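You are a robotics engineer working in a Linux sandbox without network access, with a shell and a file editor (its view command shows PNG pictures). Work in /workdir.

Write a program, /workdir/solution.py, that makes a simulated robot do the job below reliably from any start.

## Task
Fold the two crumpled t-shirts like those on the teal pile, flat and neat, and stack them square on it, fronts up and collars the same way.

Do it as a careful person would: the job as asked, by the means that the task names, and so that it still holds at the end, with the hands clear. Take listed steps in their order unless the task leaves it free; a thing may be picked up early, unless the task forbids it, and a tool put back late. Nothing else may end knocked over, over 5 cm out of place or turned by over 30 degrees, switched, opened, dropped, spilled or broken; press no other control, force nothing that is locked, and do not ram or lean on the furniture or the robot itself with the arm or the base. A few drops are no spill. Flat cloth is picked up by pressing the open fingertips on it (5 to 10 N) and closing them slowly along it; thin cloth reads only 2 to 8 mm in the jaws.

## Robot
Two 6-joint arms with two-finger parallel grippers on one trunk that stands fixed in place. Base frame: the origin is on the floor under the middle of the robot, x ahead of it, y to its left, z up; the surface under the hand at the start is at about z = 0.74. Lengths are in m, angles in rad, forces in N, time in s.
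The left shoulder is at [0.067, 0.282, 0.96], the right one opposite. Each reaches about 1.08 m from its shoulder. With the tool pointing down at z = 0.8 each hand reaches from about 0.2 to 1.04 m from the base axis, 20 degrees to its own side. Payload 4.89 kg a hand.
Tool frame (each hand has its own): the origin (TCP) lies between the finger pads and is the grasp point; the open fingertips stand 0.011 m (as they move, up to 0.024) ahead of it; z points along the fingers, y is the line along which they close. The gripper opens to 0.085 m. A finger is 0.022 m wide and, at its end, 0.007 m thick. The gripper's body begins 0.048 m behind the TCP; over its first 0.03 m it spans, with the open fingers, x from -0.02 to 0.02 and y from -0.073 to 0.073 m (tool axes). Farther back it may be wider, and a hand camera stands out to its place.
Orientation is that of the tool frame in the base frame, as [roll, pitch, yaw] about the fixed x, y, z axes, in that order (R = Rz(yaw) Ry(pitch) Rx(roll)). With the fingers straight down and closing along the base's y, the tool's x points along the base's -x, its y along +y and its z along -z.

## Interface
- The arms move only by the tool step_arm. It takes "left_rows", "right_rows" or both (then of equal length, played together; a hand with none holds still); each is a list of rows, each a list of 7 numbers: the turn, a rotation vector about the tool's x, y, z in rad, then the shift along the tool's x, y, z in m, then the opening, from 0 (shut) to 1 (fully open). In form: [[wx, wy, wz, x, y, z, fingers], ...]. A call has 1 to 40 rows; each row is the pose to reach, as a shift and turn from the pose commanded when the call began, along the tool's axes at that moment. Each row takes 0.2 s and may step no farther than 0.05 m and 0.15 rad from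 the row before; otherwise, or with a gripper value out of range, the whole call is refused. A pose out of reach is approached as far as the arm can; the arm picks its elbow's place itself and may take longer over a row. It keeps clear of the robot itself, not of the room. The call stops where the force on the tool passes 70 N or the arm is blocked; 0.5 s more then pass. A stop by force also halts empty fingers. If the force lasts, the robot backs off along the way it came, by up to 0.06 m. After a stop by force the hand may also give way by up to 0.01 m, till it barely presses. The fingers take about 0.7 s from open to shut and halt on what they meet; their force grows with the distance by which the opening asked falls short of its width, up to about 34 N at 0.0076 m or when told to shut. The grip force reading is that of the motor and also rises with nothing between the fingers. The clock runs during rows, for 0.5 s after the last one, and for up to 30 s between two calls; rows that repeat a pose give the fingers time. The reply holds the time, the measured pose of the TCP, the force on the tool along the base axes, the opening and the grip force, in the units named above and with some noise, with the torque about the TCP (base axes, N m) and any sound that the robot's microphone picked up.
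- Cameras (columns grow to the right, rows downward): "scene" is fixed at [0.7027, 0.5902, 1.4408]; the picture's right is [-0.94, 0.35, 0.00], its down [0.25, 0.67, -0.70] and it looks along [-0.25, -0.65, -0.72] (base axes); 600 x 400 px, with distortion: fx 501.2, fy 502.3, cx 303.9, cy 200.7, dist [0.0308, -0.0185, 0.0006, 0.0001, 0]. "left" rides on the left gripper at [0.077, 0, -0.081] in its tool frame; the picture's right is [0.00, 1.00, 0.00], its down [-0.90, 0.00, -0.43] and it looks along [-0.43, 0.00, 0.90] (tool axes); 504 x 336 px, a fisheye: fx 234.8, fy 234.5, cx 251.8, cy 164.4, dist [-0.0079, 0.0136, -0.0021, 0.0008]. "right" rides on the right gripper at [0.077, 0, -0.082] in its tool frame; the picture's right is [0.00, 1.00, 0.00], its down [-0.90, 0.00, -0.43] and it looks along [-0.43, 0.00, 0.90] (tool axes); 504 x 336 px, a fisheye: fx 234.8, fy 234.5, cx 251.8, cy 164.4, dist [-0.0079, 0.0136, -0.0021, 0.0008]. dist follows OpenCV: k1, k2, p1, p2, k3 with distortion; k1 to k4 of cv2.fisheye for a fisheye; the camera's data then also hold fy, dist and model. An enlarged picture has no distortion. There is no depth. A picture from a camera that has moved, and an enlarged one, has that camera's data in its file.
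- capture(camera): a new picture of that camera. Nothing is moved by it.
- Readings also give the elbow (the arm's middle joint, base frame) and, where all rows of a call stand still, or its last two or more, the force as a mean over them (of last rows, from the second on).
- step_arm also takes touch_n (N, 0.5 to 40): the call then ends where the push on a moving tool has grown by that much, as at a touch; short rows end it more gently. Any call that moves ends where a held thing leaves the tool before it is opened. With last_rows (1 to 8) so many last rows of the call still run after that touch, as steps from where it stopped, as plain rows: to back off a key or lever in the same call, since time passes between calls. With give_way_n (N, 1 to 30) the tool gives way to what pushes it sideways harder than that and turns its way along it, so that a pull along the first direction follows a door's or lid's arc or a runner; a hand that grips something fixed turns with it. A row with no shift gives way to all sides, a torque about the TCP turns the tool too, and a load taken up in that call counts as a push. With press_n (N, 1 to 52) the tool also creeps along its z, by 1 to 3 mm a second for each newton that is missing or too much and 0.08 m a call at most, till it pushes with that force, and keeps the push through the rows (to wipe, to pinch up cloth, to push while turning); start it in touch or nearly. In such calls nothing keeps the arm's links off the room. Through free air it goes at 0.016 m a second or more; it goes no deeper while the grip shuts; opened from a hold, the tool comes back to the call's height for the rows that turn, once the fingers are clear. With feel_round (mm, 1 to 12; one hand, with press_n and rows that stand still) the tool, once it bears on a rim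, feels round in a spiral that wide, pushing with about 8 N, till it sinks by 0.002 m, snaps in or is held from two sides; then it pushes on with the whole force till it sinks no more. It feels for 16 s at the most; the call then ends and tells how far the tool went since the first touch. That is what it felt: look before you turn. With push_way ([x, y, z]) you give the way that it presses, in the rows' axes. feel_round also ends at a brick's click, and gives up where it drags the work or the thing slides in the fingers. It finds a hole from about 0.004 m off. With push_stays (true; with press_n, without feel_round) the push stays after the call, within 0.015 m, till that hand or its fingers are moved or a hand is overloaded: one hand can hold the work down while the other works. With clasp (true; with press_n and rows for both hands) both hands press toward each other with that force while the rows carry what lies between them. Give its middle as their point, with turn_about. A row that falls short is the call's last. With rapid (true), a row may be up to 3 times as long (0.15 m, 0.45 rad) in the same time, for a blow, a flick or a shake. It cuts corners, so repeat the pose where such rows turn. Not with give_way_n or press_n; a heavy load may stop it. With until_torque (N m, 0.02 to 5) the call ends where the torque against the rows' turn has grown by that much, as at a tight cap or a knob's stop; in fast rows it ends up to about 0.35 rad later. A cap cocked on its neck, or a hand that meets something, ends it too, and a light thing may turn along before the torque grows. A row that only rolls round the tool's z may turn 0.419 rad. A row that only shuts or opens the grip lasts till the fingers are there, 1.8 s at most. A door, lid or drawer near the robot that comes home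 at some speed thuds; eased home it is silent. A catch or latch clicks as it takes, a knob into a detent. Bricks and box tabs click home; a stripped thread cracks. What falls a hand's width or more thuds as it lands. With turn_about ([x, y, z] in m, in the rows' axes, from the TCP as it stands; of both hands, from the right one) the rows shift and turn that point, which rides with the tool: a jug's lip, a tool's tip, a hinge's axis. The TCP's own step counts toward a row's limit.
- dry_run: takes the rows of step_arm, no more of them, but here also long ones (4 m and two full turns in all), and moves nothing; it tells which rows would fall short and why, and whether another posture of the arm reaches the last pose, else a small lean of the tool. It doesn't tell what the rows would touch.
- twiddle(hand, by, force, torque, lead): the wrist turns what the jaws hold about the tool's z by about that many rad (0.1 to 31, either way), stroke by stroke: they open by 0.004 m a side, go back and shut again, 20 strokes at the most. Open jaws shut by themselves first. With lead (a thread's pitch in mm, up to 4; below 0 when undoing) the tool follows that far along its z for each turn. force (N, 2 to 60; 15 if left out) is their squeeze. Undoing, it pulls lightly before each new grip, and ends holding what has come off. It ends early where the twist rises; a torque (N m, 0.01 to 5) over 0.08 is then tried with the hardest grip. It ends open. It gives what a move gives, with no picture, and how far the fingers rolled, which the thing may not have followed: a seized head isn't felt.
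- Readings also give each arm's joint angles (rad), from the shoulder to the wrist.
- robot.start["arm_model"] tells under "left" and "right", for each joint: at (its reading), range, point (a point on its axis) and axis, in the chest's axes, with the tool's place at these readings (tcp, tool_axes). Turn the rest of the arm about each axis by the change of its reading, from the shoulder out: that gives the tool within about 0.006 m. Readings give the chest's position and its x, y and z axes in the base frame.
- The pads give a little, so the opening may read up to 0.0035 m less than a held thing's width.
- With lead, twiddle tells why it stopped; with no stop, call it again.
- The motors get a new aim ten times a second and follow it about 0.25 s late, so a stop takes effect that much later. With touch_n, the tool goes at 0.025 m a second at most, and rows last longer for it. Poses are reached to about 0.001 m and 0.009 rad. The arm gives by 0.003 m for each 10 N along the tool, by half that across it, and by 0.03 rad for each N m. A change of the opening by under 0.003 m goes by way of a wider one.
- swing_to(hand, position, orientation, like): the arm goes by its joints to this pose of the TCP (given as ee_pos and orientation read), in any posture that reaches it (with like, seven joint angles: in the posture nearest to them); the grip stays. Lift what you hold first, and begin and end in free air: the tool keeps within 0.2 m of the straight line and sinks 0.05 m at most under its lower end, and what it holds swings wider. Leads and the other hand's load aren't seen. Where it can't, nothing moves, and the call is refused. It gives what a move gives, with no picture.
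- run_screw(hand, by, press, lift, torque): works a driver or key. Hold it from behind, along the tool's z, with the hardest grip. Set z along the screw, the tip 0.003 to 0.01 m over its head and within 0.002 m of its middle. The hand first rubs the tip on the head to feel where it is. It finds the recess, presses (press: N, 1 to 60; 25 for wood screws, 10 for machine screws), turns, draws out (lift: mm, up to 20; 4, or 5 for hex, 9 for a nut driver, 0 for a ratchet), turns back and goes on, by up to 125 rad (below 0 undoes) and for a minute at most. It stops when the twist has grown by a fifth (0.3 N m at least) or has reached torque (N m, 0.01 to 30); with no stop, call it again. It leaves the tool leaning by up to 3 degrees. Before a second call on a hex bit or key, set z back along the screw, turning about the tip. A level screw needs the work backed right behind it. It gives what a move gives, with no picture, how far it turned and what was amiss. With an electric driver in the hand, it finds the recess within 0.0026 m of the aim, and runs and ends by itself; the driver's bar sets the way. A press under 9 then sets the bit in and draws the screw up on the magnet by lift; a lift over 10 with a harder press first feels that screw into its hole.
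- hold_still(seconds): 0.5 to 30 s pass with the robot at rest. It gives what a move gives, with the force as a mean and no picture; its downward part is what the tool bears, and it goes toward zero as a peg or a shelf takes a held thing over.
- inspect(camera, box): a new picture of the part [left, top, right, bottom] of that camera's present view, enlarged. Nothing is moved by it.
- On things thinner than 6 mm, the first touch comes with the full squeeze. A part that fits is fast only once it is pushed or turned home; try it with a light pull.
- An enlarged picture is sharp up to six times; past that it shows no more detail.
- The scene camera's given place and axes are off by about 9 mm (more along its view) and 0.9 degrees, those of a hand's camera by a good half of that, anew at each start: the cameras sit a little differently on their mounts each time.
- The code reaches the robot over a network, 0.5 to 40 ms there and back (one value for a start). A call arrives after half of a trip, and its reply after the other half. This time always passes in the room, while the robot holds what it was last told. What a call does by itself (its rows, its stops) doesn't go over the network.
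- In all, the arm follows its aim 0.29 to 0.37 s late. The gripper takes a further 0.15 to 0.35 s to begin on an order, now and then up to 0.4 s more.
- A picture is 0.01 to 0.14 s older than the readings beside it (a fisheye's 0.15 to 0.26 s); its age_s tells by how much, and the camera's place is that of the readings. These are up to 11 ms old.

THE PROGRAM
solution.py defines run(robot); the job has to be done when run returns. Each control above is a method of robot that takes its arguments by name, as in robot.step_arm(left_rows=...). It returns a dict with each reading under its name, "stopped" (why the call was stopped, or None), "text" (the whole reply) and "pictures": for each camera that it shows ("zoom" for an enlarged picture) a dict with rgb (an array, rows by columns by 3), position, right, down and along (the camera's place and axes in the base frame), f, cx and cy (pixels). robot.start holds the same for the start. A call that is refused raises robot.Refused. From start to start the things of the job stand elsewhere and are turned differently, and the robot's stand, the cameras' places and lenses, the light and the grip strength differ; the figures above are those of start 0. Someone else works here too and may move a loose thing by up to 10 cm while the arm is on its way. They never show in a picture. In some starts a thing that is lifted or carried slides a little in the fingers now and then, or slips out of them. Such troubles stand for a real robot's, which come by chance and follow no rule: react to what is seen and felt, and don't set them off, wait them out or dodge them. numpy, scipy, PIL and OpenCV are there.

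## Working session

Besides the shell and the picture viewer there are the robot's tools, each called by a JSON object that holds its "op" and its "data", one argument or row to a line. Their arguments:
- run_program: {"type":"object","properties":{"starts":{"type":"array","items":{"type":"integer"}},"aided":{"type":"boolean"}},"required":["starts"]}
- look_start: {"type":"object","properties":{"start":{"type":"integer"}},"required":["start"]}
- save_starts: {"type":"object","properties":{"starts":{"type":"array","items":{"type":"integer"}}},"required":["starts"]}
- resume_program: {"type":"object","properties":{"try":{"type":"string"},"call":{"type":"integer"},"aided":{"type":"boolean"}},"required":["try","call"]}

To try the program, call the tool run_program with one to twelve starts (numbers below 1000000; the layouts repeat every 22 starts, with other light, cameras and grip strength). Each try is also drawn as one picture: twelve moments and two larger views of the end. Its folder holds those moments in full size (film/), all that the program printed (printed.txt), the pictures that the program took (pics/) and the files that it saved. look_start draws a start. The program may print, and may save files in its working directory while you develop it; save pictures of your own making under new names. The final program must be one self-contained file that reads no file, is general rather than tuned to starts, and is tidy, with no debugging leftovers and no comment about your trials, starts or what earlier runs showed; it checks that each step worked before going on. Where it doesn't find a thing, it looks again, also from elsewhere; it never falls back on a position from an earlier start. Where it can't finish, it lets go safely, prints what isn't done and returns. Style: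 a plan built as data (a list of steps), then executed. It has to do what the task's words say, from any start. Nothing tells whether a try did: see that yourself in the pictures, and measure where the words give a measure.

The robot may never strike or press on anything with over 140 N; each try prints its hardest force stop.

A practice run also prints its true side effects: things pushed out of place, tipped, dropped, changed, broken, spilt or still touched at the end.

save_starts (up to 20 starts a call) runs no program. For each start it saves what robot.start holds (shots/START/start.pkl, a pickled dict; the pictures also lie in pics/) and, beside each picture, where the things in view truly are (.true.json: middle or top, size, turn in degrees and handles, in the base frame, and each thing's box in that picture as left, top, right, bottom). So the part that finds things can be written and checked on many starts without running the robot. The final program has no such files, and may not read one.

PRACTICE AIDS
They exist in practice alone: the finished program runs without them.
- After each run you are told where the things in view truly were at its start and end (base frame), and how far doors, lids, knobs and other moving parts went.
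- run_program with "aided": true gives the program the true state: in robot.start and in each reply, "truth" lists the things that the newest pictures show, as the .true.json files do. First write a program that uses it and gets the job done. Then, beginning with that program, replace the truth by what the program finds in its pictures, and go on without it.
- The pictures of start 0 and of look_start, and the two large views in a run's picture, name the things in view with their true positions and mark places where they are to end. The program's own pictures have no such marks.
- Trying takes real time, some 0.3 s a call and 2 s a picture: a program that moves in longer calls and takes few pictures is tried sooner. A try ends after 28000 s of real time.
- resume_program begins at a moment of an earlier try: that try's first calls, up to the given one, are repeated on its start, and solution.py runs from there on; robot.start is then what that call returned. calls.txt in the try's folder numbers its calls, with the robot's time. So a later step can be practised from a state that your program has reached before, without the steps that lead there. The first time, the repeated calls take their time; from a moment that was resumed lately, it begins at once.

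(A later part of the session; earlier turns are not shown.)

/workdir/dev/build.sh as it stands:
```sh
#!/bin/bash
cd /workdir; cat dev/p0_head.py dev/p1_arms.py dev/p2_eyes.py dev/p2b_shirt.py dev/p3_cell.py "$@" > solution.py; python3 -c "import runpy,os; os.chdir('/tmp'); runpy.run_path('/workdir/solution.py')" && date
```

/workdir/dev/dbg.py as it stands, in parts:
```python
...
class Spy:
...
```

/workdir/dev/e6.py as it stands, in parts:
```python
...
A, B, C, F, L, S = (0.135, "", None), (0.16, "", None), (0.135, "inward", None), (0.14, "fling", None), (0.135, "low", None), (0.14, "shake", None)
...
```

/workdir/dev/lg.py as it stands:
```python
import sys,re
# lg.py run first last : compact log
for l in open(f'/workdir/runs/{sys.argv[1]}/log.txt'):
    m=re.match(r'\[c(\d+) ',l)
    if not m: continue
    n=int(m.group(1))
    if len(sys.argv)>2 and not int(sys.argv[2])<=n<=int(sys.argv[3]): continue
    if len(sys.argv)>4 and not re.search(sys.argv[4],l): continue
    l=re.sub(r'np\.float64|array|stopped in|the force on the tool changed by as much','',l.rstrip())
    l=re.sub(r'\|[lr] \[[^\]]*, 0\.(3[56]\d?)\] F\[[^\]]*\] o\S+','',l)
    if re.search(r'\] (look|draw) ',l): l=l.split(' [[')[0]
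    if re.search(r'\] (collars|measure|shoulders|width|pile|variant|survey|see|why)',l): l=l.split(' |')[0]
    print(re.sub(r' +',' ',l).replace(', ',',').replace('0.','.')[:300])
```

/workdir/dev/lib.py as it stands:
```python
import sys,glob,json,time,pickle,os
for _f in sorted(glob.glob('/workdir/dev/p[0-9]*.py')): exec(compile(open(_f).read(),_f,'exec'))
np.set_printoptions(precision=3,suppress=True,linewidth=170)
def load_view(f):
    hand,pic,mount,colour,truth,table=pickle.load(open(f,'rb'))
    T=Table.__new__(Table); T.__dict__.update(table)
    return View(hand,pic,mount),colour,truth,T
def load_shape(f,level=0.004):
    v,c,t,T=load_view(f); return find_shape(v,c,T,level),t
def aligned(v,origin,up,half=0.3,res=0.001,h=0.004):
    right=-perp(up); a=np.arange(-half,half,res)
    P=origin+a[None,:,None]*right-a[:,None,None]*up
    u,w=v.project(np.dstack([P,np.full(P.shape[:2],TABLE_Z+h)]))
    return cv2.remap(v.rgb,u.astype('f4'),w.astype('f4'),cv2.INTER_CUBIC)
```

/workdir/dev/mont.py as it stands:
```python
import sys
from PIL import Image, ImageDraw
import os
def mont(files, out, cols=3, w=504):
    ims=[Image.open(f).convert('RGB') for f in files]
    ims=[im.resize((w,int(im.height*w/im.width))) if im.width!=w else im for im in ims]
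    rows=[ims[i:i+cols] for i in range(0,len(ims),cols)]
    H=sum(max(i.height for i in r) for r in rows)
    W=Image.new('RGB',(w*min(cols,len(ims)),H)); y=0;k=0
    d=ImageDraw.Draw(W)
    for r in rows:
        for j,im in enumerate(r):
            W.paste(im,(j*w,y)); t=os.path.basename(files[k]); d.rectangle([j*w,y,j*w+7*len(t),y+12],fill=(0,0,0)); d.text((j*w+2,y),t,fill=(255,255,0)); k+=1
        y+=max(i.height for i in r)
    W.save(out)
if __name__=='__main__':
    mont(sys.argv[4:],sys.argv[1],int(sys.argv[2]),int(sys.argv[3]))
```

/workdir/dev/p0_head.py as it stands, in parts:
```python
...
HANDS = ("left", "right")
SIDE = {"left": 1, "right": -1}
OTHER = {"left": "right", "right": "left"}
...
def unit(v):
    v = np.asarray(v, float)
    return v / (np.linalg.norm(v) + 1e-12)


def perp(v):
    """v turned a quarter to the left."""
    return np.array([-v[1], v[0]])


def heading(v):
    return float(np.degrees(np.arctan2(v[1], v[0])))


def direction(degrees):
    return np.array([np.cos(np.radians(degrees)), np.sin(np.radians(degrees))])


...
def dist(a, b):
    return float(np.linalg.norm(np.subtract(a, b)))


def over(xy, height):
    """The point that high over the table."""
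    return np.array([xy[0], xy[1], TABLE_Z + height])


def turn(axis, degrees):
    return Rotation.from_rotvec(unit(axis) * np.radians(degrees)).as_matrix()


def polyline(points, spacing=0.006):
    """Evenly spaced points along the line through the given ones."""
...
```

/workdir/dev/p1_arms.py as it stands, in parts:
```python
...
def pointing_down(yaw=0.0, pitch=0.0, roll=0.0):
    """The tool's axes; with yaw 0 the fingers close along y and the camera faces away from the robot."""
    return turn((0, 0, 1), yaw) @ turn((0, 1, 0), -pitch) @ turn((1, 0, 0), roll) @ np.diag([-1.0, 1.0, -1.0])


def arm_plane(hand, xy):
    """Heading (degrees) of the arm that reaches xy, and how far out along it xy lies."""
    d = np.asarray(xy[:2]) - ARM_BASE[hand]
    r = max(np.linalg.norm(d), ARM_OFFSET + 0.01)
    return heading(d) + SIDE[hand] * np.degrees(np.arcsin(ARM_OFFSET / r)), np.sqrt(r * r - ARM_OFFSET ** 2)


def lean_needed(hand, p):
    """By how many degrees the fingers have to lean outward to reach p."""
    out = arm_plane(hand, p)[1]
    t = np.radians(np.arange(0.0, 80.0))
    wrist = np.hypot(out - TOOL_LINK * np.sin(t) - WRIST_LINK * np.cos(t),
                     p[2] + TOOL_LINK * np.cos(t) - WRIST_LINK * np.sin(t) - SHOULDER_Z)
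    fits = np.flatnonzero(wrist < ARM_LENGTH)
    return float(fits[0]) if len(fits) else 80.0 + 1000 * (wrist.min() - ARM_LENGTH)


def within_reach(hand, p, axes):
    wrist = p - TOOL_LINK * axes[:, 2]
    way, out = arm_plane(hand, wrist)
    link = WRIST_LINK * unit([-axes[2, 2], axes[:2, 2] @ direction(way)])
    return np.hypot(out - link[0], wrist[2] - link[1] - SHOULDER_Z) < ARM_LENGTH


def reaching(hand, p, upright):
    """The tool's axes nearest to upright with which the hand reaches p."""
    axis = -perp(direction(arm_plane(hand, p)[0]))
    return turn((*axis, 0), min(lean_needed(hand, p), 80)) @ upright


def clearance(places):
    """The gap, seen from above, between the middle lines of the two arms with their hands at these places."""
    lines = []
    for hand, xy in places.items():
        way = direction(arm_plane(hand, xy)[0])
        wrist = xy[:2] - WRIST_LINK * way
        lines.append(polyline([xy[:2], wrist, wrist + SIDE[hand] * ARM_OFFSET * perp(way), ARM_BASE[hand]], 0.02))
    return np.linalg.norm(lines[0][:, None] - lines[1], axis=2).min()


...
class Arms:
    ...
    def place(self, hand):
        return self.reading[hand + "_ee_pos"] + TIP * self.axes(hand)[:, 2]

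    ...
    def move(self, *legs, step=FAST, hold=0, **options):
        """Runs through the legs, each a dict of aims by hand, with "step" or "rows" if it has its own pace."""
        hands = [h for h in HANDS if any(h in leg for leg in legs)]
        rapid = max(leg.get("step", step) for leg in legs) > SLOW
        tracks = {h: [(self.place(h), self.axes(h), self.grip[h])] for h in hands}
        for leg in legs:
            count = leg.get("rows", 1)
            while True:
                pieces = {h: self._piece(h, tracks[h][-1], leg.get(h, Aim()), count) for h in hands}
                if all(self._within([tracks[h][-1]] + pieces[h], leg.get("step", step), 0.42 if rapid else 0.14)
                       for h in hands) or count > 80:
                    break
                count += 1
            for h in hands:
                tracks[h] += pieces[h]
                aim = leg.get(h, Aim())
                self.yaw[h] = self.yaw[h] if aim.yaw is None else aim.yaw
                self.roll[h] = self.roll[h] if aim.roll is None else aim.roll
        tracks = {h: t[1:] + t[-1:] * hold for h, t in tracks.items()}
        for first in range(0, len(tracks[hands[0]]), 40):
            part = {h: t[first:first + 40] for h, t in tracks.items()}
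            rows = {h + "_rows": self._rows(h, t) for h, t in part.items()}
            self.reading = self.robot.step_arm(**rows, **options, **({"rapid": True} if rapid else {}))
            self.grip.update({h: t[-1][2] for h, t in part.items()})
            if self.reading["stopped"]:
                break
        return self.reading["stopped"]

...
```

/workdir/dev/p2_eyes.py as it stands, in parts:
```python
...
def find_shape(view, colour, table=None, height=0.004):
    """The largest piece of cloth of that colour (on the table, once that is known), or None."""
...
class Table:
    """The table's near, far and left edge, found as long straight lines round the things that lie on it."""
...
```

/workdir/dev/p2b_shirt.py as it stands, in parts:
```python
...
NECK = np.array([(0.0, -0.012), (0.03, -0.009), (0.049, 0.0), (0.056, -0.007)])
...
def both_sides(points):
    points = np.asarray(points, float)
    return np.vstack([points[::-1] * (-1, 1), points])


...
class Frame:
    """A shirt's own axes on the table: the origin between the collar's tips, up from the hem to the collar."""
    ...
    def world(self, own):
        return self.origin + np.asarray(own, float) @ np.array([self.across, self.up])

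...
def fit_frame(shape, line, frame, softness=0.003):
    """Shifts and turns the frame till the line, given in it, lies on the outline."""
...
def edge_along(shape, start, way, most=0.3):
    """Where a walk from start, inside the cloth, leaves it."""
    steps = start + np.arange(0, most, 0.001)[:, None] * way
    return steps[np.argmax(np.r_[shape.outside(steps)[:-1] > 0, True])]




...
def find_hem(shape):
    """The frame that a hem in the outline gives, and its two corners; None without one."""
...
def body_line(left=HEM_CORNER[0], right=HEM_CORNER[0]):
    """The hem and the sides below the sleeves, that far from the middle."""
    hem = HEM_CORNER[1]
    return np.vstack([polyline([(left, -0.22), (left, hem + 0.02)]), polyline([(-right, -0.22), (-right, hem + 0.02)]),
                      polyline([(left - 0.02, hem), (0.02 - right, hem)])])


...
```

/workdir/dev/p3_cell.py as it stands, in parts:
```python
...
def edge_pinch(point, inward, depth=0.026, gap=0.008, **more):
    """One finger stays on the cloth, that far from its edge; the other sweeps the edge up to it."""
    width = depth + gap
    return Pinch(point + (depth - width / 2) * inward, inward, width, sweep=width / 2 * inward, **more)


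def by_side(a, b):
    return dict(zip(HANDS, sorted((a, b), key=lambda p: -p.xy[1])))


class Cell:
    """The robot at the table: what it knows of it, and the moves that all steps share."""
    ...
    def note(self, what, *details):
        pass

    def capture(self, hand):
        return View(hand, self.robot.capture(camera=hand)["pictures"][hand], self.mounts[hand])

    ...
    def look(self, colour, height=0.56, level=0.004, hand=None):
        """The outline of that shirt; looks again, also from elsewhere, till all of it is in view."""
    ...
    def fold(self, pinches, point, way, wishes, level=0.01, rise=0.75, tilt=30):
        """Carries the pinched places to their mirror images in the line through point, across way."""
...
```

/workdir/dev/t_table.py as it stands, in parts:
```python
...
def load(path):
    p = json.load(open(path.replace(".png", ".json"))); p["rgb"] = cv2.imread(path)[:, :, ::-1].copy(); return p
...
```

View /workdir/m.png

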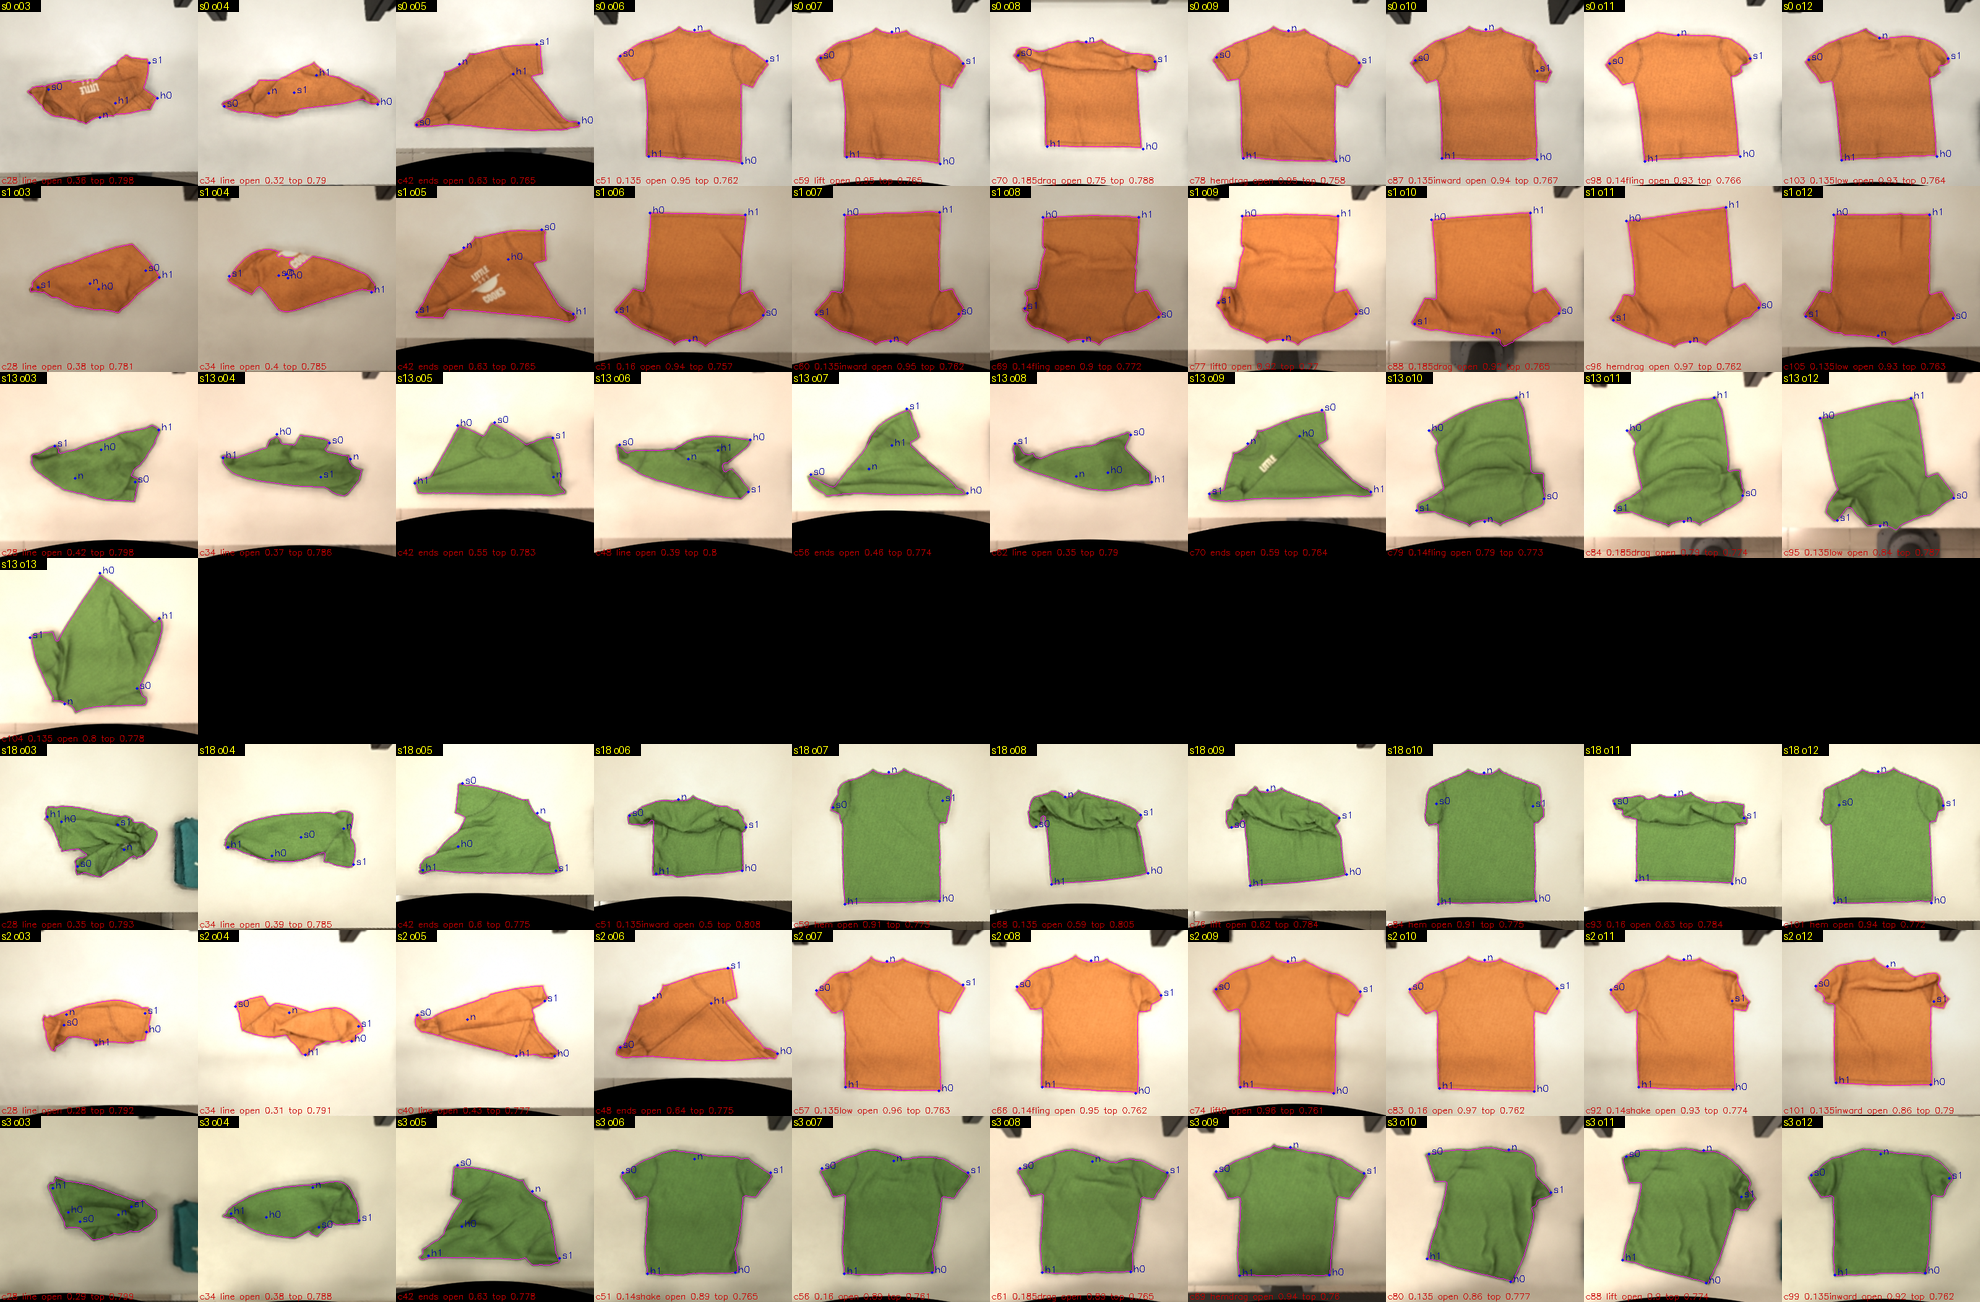

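```bash
cd /workdir; python3 dev/lg.py 008_start18 44 51; python3 dev/lg.py 008_start0 62 70 carried;  python3 dev/lg.py 008_start2 96 101 carried; python3 dev/lg.py 008_start0 43 51; python3 dev/lg.py 008_start13 71 79 'over|pinch|carried'; python3 dev/mont.py m.png 4 450 runs/008_start0/k0[1345].png runs/008_start2/k0[14].png runs/008_start13/k01.png runs/008_start3/k01.png
```

```text
[c44 89s/719] pinched |l [.805,.093,.002] F[-1.6,-.6,8.4] o.003 |r [.605,-.088,.002] F[-.1,1.4,7.3] o.0039
[c45 91s/741] carried |l [.768,.219,.45] F[.4,.4,.2] o.003 |r [.768,-.042,.446] F[.0,-.1,-.7] o.0037
[c46 93s/755] carried row 1 (left hand): |l [.768,.24,.45] F[.0,-1.9,-.6] o.003 |r [.766,-.062,.445] F[.1,1.9,.1] o.0037
[c46 93s/755] width .295 row 1 (left hand): 
[c46 93s/755] scene .135 inward row 1 (left hand): |l [.768,.24,.45] F[.0,-1.9,-.6] o.003 |r [.766,-.062,.445] F[.1,1.9,.1] o.0037
[c48 96s/780] carried |l [.773,.247,.175] F[.2,-1.4,-.2] o.003 |r [.75,-.048,.215] F[-.4,1.3,.3] o.0037
[c51 101s/800] look o06 green [.694 .116] area .0717 len .408 True open .5 top .808
[c51 101s/800] see .0049 (.0057,[.0,.0]) 
[c62 118s/813] carried |l [.565,.271,.437] F[-.2,-.8,-.7] o.0033 |r [.571,-.088,.428] F[-1.5,1.0,-.4] o.0035
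[c63 120s/823] carried row 1 (left hand): |l [.567,.289,.437] F[-.6,-2.9,-.2] o.0033 |r [.571,-.105,.431] F[-.5,3.0,-1.0] o.0035
[c65 123s/848] carried |l [.812,.291,.035] F[-.6,-1.4,-.1] o.0033 |r [.783,-.098,.067] F[.4,1.9,.0] o.0035
[c96 193s/2028] carried row 1 (left hand): |l [.617,.146,.457] F[-.2,-2.5,.4] o.0037 |r [.619,-.148,.456] F[.1,2.2,-.5] o.0027
[c98 198s/2137] carried |l [.78,.101,.031] F[-.1,.6,.5] o.0037 |r [.788,-.117,.023] F[-.7,-.3,.4] o.0027
[c43 82s/570] over {'left': (([.441,.311]),-53),'right': (([.603,.095]),127)} |l [.44,.317,.001] F[-.1,.6,5.0] o.0365 |r [.61,.086,.003] F[.8,.4,.2] o.0356
[c44 84s/601] pinched |l [.428,.301,.002] F[.9,1.6,7.2] o.0026 |r [.591,.086,.002] F[1.5,1.1,7.1] o.0024
[c45 86s/626] carried |l [.57,.222,.457] F[.2,-.7,-.3] o.0026 |r [.575,-.031,.451] F[.2,-.4,-.1] o.0024
[c46 88s/646] carried row 1 (right hand): the force on the tool changed by as muc |l [.57,.25,.459] F[-.4,-1.6,-1.0] o.0026 |r [.577,-.062,.454] F[-.9,2.6,-.4] o.0024
[c46 88s/646] width .306 row 1 (right hand): the force on the tool changed by as muc
[c46 88s/646] scene .135 row 1 (right hand): the force on the tool changed by as muc |l [.57,.25,.459] F[-.4,-1.6,-1.0] o.0026 |r [.577,-.062,.454] F[-.9,2.6,-.4] o.0024
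[c48 92s/682] carried |l [.755,.247,.007] F[.1,-2.0,-.1] o.0026 |r [.747,-.065,.012] F[-.3,2.1,.2] o.0024
[c51 97s/696] look o06 orange [.6 .079] area .1378 len .520 True open .95 top .762
[c51 97s/697] see .0029 (.0025,[.94,.9]) 
[c71 152s/1099] over {'left': (([.492,.4 ]),-46),'right': (([.691,.204]),134)} |l [.491,.397,.002] F[-.5,.3,8.2] o.0363 |r [.692,.206,.005] F[.8,-.3,-.7] o.0357
[c72 156s/1209] pinched |l [.479,.388,.004] F[1.7,1.1,6.6] o.0039 |r [.679,.191,.002] F[-1.1,.6,6.6] o.0044
[c73 158s/1293] carried |l [.661,.33,.447] F[-.3,.1,-.4] o.0027 |r [.663,.059,.449] F[-.4,.6,-.4] o.004
[c74 160s/1332] carried row 1 (left hand): |l [.661,.347,.447] F[.1,-2.6,.3] o.0031 |r [.665,.042,.447] F[-.1,.9,-1.1] o.004
[c76 163s/1439] carried |l [.482,.342,.016] F[.6,-1.6,.3] o.0028 |r [.492,.04,.005] F[.6,1.5,1.3] o.0029
```

View /workdir/m.png

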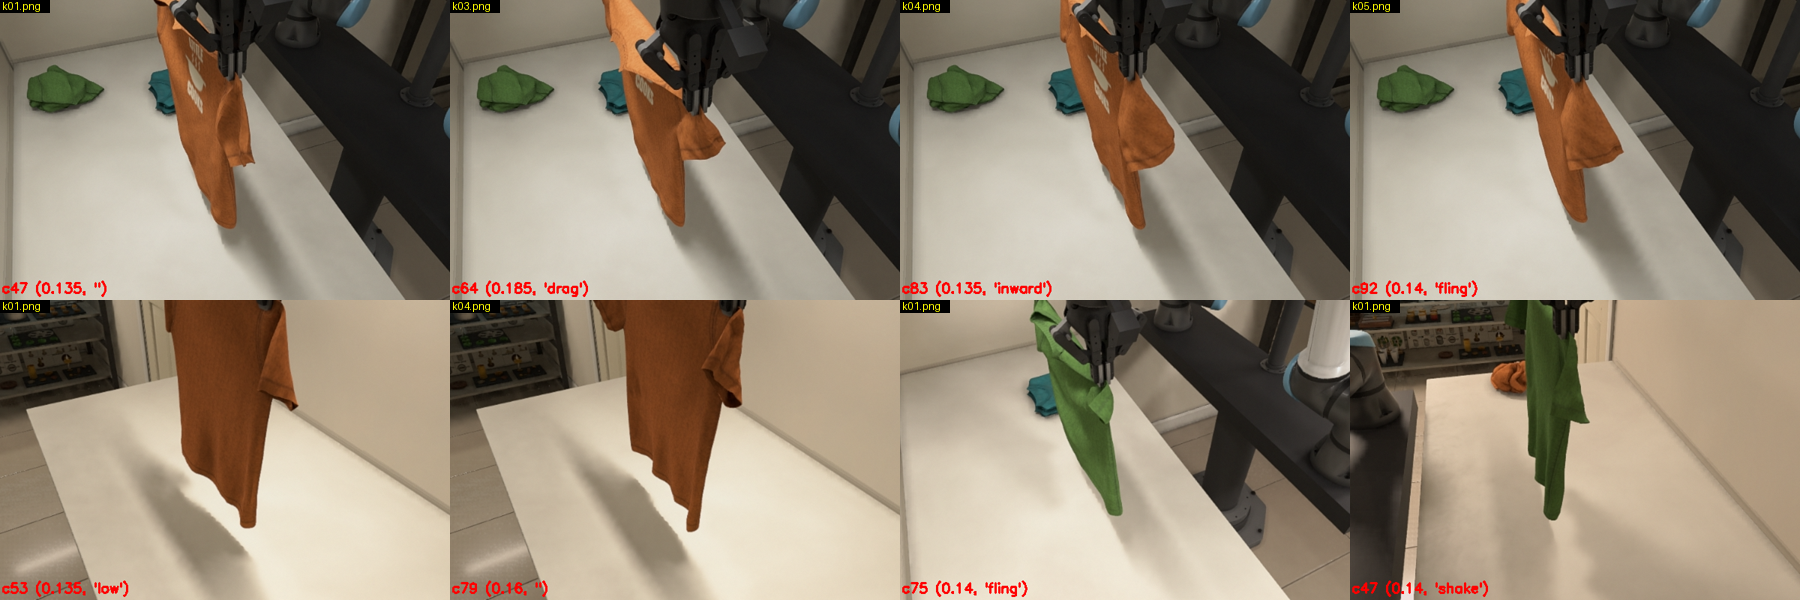

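```bash
cd /workdir; python3 - <<'E'
p='dev/p1_arms.py'; s=open(p).read()
i=s.index('def lean_needed'); j=s.index('def within_reach'); s=s[:i]+s[j:]
i=s.index('def reaching'); j=s.index('def clearance')
s=s[:i]+'''def leaning(hand, p, axes, degrees):
    """The axes with the fingers leant outward, away from the arm's base."""
    return turn((*-perp(direction(arm_plane(hand, p)[0])), 0), degrees) @ axes


def lean_needed(hand, p, axes=pointing_down()):
    """By how many degrees the fingers have to lean outward to reach p."""
    if within_reach(hand, p, axes):
        return 0.0
    low, high = 0.0, 80.0
    for _ in range(9):
        mid = (low + high) / 2
        low, high = (low, mid) if within_reach(hand, p, leaning(hand, p, axes, mid)) else (mid, high)
    return high


def reaching(hand, p, axes):
    """The tool's axes nearest to the given ones with which the hand reaches p."""
    return leaning(hand, p, axes, lean_needed(hand, p, axes))


'''+s[j:]
s=s.replace('''            count = leg.get("rows", 1)
''','''            count = max([leg.get("rows", 1)] + [int(dist(tracks[h][-1][0], leg[h].p) / leg.get("step", step))
                                                for h in hands if h in leg and leg[h].p is not None])
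''')
open(p,'w').write(s)
p='dev/p0_head.py'; s=open(p).read()
s=s.replace('''    return Rotation.from_rotvec(unit(axis) * np.radians(degrees)).as_matrix()''','''    return cv2.Rodrigues(unit(axis) * np.radians(degrees))[0]''')
open(p,'w').write(s)
E
cat > dev/state.py <<'E'
import sys,pickle,numpy as np
d=pickle.load(open(f'/workdir/runs/{sys.argv[1]}.pkl','rb'))
L=lambda v: {k:L(x) for k,x in v.items()} if isinstance(v,dict) else np.round(v,6).tolist()
print('STATE =',L(d))
print('''def restore(robot):
    c = Cell(Spy(robot)); A = lambda d: {k: np.array(v) for k, v in d.items()}
    c.mounts, c.places, c.middle = A(STATE["mounts"]), A(STATE["places"]), np.array(STATE["middle"])
    c.table = Table.__new__(Table); c.table.__dict__.update(STATE["table"]); c.arms.yaw = dict(STATE["yaw"]); c.arms.roll = dict(STATE["roll"])
    return c
def peek(c, colour, level=0.004):
    hand = min(HANDS, key=lambda h: dist(c.arms.place(h)[:2], c.places[colour]))
    s = find_shape(c.capture(hand), colour, c.table, level); c.note("look", s); return s''')
E
cat > dev/f1.py <<'E'
FOLD_AT = 0.09
def fit_body(s, f, left, right):
    return fit_frame(s, np.vstack([polyline(both_sides(NECK)), body_line(left, right)]), f)

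def measure(c, s, f):
    e = lambda p, w: f.own(edge_along(s, f.world(p), w[0] * f.across + w[1] * f.up)).round(3).tolist()
    c.note("measure", f.origin.round(3), round(heading(f.up), 1), round(f.misfit, 4),
           "hem", [e((u, -0.3), (0, -1))[1] for u in (-0.07, 0, 0.07)],
           "sides", [[e((0, v), (k, 0))[0] for v in (-0.05, -0.125, -0.2, -0.3, -0.4)] for k in (1, -1)],
           "top", [e((u, -0.1), (0, 1))[1] for u in (-0.08, -0.049, 0, 0.049, 0.08)])

def side_fold(c, s, f, k, V):
    out = k * f.across
    cuff = s.outline[np.argmax(np.where(f.own(s.outline)[:, 1] > -0.19, s.outline @ out, -9))]
    side = f.own(edge_along(s, f.world((0, -0.385)), out))[0]
    hem = f.own(edge_along(s, f.world((k * 0.125, -0.3)), -f.up))[1]
    ps = [edge_pinch(cuff - 0.006 * f.up, -out, V["depth"] + 0.006), edge_pinch(f.world((side, hem + 0.022)), -out, V["depth"])]
    near, far = sorted(ps, key=lambda p: p.xy[0])
    own = "left" if out[1] > 0 else "right"
    c.fold({own: far, OTHER[own]: near}, f.world((k * (FOLD_AT - 0.002), 0)), -out, {h: 0 for h in HANDS}, V["level"], V["rise"])

def half_fold(c, s, f, V):
    hem = f.own(edge_along(s, f.world((0, -0.3)), -f.up))[1]
    at = (hem + V["over"]) / 2
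    way = -f.up if V["half"] == "collar" else f.up
    ps = by_side(*[edge_pinch(edge_along(s, f.world((k * 0.066, -0.2)), -way), way, V["depth"] + 0.004, height=0.003) for k in (1, -1)])
    c.fold(ps, f.world((0, at)), way, {h: -SIDE[h] * 90 for h in HANDS}, 0.026, 0.7)
    return Frame(f.world((0, 2 * at)), -f.up) if V["half"] == "collar" else f

PACKAGE = polyline([(0.09, -0.2), (0.09, -0.035), *both_sides(NECK)[::-1], (-0.09, -0.035), (-0.09, -0.2), (-0.07, -0.222), (0.07, -0.222)])

def look_pile(c):
    s = c.look("teal", 0.42, 0.036, "right")
    pile = min((fit_frame(s, PACKAGE, Frame(s.centre + 0.11 * direction(a), direction(a))) for a in range(0, 360, 45)), key=lambda f: f.misfit)
    c.note("pile", pile.origin.round(3), heading(pile.up), pile.misfit)
    return pile
E
cat > dev/e7.py <<'E'
CLOSE = ("laid",)
def run(robot):
    c = restore(robot); colour = "orange"; V = dict(depth=0.024, rise=0.8, over=-0.02, level=0.018, half="hem")
    s = peek(c, colour); f = fit_body(s, find_hem(s)[0], 0.151, 0.151); measure(c, s, f)
    side_fold(c, s, f, 1, V)
    s = c.look(colour); f = fit_body(s, f, FOLD_AT, 0.151); measure(c, s, f)
    side_fold(c, s, f, -1, V)
    s = c.look(colour); f = fit_body(s, f, FOLD_AT, FOLD_AT); measure(c, s, f)
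    f = half_fold(c, s, f, V)
    c.places[colour] = f.world((0, -0.11))
    s = c.look(colour, 0.42, 0.014, "right"); c.note("scene")
E
python3 dev/state.py 008_start0/c06 > dev/st.py; dev/build.sh dev/dbg.py dev/st.py dev/f1.py dev/e7.py; sed -n 48,52p runs/008_start0/calls.txt
python3 - <<'E'
exec(open('/workdir/dev/lib.py').read())
import time
for h,xy in (('left',(0.95,0.24)),('right',(0.95,-0.06)),('left',(0.975,-0.14)),('left',(0.56,-0.37)),('left',(0.61,-0.42))): print(lean_needed(h,over(xy,0)), lean_needed(h,over(xy,0),pointing_down(-90,0,-30)))
E
```

```text
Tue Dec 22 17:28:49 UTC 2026
48 92.1 s step_arm
49 94.1 s step_arm
50 97.2 s step_arm
51 97.2 s capture
52 100.0 s step_arm
1.09375 30.78125
12.8125 41.09375
80.0 80.0
6.875 25.625
24.375 44.21875
```

{"op": "resume_program", "data": {
  "try": "008_start0",
  "call": 50,
  "aided": true
}}

```text
start 0: the program ran to its end; ended at 140 s after 26 calls; force stops 0; side effects: none; picture: runs/009_start0/film.png
truly, at the start (base frame, m): orange t-shirt middle [0.715, 0.226, 0.774], its own corners (two of the hem, then the upper outer ends) [[0.632, 0.208, 0.742], [0.702, 0.229, 0.741], [0.765, 0.129, 0.741], [0.65, 0.287, 0.741]], the middle of its top edge [0.794, 0.212, 0.745], 19% lying open; green t-shirt middle [0.68, -0.065, 0.779], its own corners (two of the hem, then the upper outer ends) [[0.685, -0.111, 0.741], [0.655, -0.068, 0.742], [0.67, 0.021, 0.749], [0.743, -0.103, 0.741]], the middle of its top edge [0.659, -0.042, 0.813], 17% lying open; folded class t-shirt middle [0.48, -0.34, 0.771], turned -89.0 degrees; folded class t-shirt middle [0.49, -0.336, 0.75], turned -91.0 degrees
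truly, at the end (base frame, m): orange t-shirt middle [0.691, 0.072, 0.753], its own corners (two of the hem, then the upper outer ends) [[0.802, 0.036, 0.749], [0.795, 0.1, 0.751], [0.705, 0.021, 0.748], [0.706, 0.108, 0.761]], the middle of its top edge [0.804, 0.075, 0.742], 26% lying open; green t-shirt middle [0.848, -0.444, 0.773], its own corners (two of the hem, then the upper outer ends) [[0.864, -0.417, 0.741], [0.848, -0.392, 0.742], [0.831, -0.435, 0.762], [0.923, -0.481, 0.75]], the middle of its top edge [0.777, -0.41, 0.766], 17% lying open
```

```bash
cd /workdir; ls runs | tail -2; d=$(ls runs | tail -1); ls runs/$d; python3 dev/lg.py $d; tail -3 runs/$d/calls.txt
```

```text
008_start3
009_start0
c01.pkl
c02.pkl
c03.pkl
c04.pkl
calls.txt
film
film.png
k01.png
k02.png
k03.png
k04.png
k05.png
k06.png
k07.png
log.txt
o01.png
o02.png
o03.png
o04.png
pics
printed.txt
solution.py
v01.pkl
v02.pkl
v03.pkl
v04.pkl
[c1 97s/1049] look o01 orange [.6 .079] area .1380 len .520 True open .95 top .762
[c1 97s/1049] measure [.811 .069] -1.6 .0029 hem [-.425,-.425,-.421] sides [[.176,.24,.161,.152,.153],[-.143,-.225,-.15,-.153,-.156]] top [-.03,-.014,-.013,-.003,-.014] 
[c2 101s/1071] over {'left': (([.708,.311]),-2),'right': (([.417,.224]),-2)} |l [.706,.313,.004] F[-.1,-.4,-.2] o.0377 |r [.415,.225,.01] F[-1.1,.4,-.2] o.0326
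[c3 103s/1115] pinched |l [.708,.293,.002] F[-.5,1.3,6.9] o.0023 |r [.418,.208,.002] F[.7,1.5,6.1] o.0019
[c4 106s/1172] carried |l [.699,.027,.014] F[-.3,.4,-.4] o.0023 |r [.414,.127,.017] F[.4,-.1,-.3] o.0019
[c4 106s/1172] laid |l [.699,.027,.014] F[-.3,.4,-.4] o.0023 |r [.414,.127,.017] F[.4,-.1,-.3] o.0019
[c9 111s/1212] look o02 orange [.593 .037] area .1051 len .480 True open .73 top .766
[c9 111s/1212] measure [.81 .067] -2.1 .0027 hem [-.426,-.424,-.423] sides [[.088,.091,.091,.093,.095],[-.15,-.221,-.15,-.154,-.156]] top [-.029,-.014,-.011,-.002,-.011] 
[c10 113s/1226] over {'right': (([ .686,-.149]),-2),'left': (([ .399,-.064]),-2)} |l [.397,-.066,.007] F[-.3,.3,-.3] o.0316 |r [.69,-.151,.002] F[.6,.2,-.1] o.0375
[c11 116s/1282] pinched |l [.4,-.049,.002] F[.4,-.2,6.5] o.0026 |r [.688,-.13,.002] F[.6,-.7,5.9] o.0037
[c12 119s/1338] carried |l [.403,.038,.016] F[-.3,-.4,-.4] o.0026 |r [.694,.098,.014] F[-.8,-.1,.0] o.0037
[c12 119s/1338] laid |l [.403,.038,.016] F[-.3,-.4,-.4] o.0026 |r [.694,.098,.014] F[-.8,-.1,.0] o.0037
[c17 125s/1381] look o03 orange [.59 .079] area .0720 len .451 True open .5 top .771
[c17 125s/1381] measure [.812 .072] -1.7 .0022 hem [-.429,-.423,-.423] sides [[.084,.088,.087,.089,.092],[-.081,-.085,-.085,-.09,-.091]] top [-.033,-.009,-.01,-.0,-.013] 
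[c18 128s/1411] over {'left': (([.403,.15 ]),-92),'right': (([.391,.019]),88)} |l [.397,.157,.009] F[-.9,.2,.5] o.0363 |r [.391,.022,.013] F[.5,.2,-.5] o.0366
[c19 131s/1456] pinched |l [.42,.149,.004] F[-2.2,.3,7.8] o.0072 |r [.409,.019,.004] F[-2.2,.3,5.2] o.0032
[c20 135s/1530] carried |l [.766,.139,.022] F[.4,.7,.8] o.0063 |r [.769,.005,.023] F[-.3,.8,.4] o.0032
[c20 135s/1530] laid |l [.766,.139,.022] F[.4,.7,.8] o.0063 |r [.769,.005,.023] F[-.3,.8,.4] o.0032
[c25 139s/1579] look o04 orange [.698 .074] area .0372 len .269 True open .26 top .778
[c25 139s/1579] scene |r [.701,.022,.312] F[-.1,-.4,.3] o.0851
74 139.3 s step_arm
75 139.3 s capture
76 139.6 s capture
```

```bash
cd /workdir; ls; ls runs; ls runs/009_start0; wc -l dev/*.py; cat dev/build.sh
```

```text
dev
m.png
m_hand.png
m_scene.png
pics
runs
shots
solution.py
start0
002_start0
003_start0
004_start0
004_start1
004_start4
005_start0
005_start10
005_start13
005_start14
005_start18
005_start3
005_start5
005_start9
006_start0
006_start1
006_start13
006_start18
006_start2
006_start3
007_start0
007_start1
007_start13
007_start18
007_start2
007_start3
008_start0
008_start1
008_start13
008_start18
008_start2
008_start3
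009_start0
c01.pkl
c02.pkl
c03.pkl
c04.pkl
calls.txt
film
film.png
k01.png
k02.png
k03.png
k04.png
k05.png
k06.png
k07.png
log.txt
o01.png
o02.png
o03.png
o04.png
pics
printed.txt
solution.py
v01.pkl
v02.pkl
v03.pkl
v04.pkl
   68 dev/base.py
    8 dev/big.py
   16 dev/cal_eval.py
   76 dev/cal_test.py
   51 dev/dbg.py
   23 dev/e1.py
   25 dev/e2.py
  103 dev/e2lib.py
   12 dev/e3.py
   36 dev/e4.py
  123 dev/e5.py
  112 dev/e6.py
   11 dev/e7.py
   36 dev/f1.py
   13 dev/lg.py
   14 dev/lib.py
   58 dev/mock.py
   17 dev/mont.py
   61 dev/p0_head.py
  156 dev/p1_arms.py
  215 dev/p2_eyes.py
  140 dev/p2b_shirt.py
  213 dev/p3_cell.py
   16 dev/sheet.py
    9 dev/st.py
   12 dev/state.py
    6 dev/t_collar.py
   10 dev/t_hem.py
   14 dev/t_table.py
   40 dev/vis.py
 1694 total
#!/bin/bash
cd /workdir; cat dev/p0_head.py dev/p1_arms.py dev/p2_eyes.py dev/p2b_shirt.py dev/p3_cell.py "$@" > solution.py; python3 -c "import runpy,os; os.chdir('/tmp'); runpy.run_path('/workdir/solution.py')" && date
```

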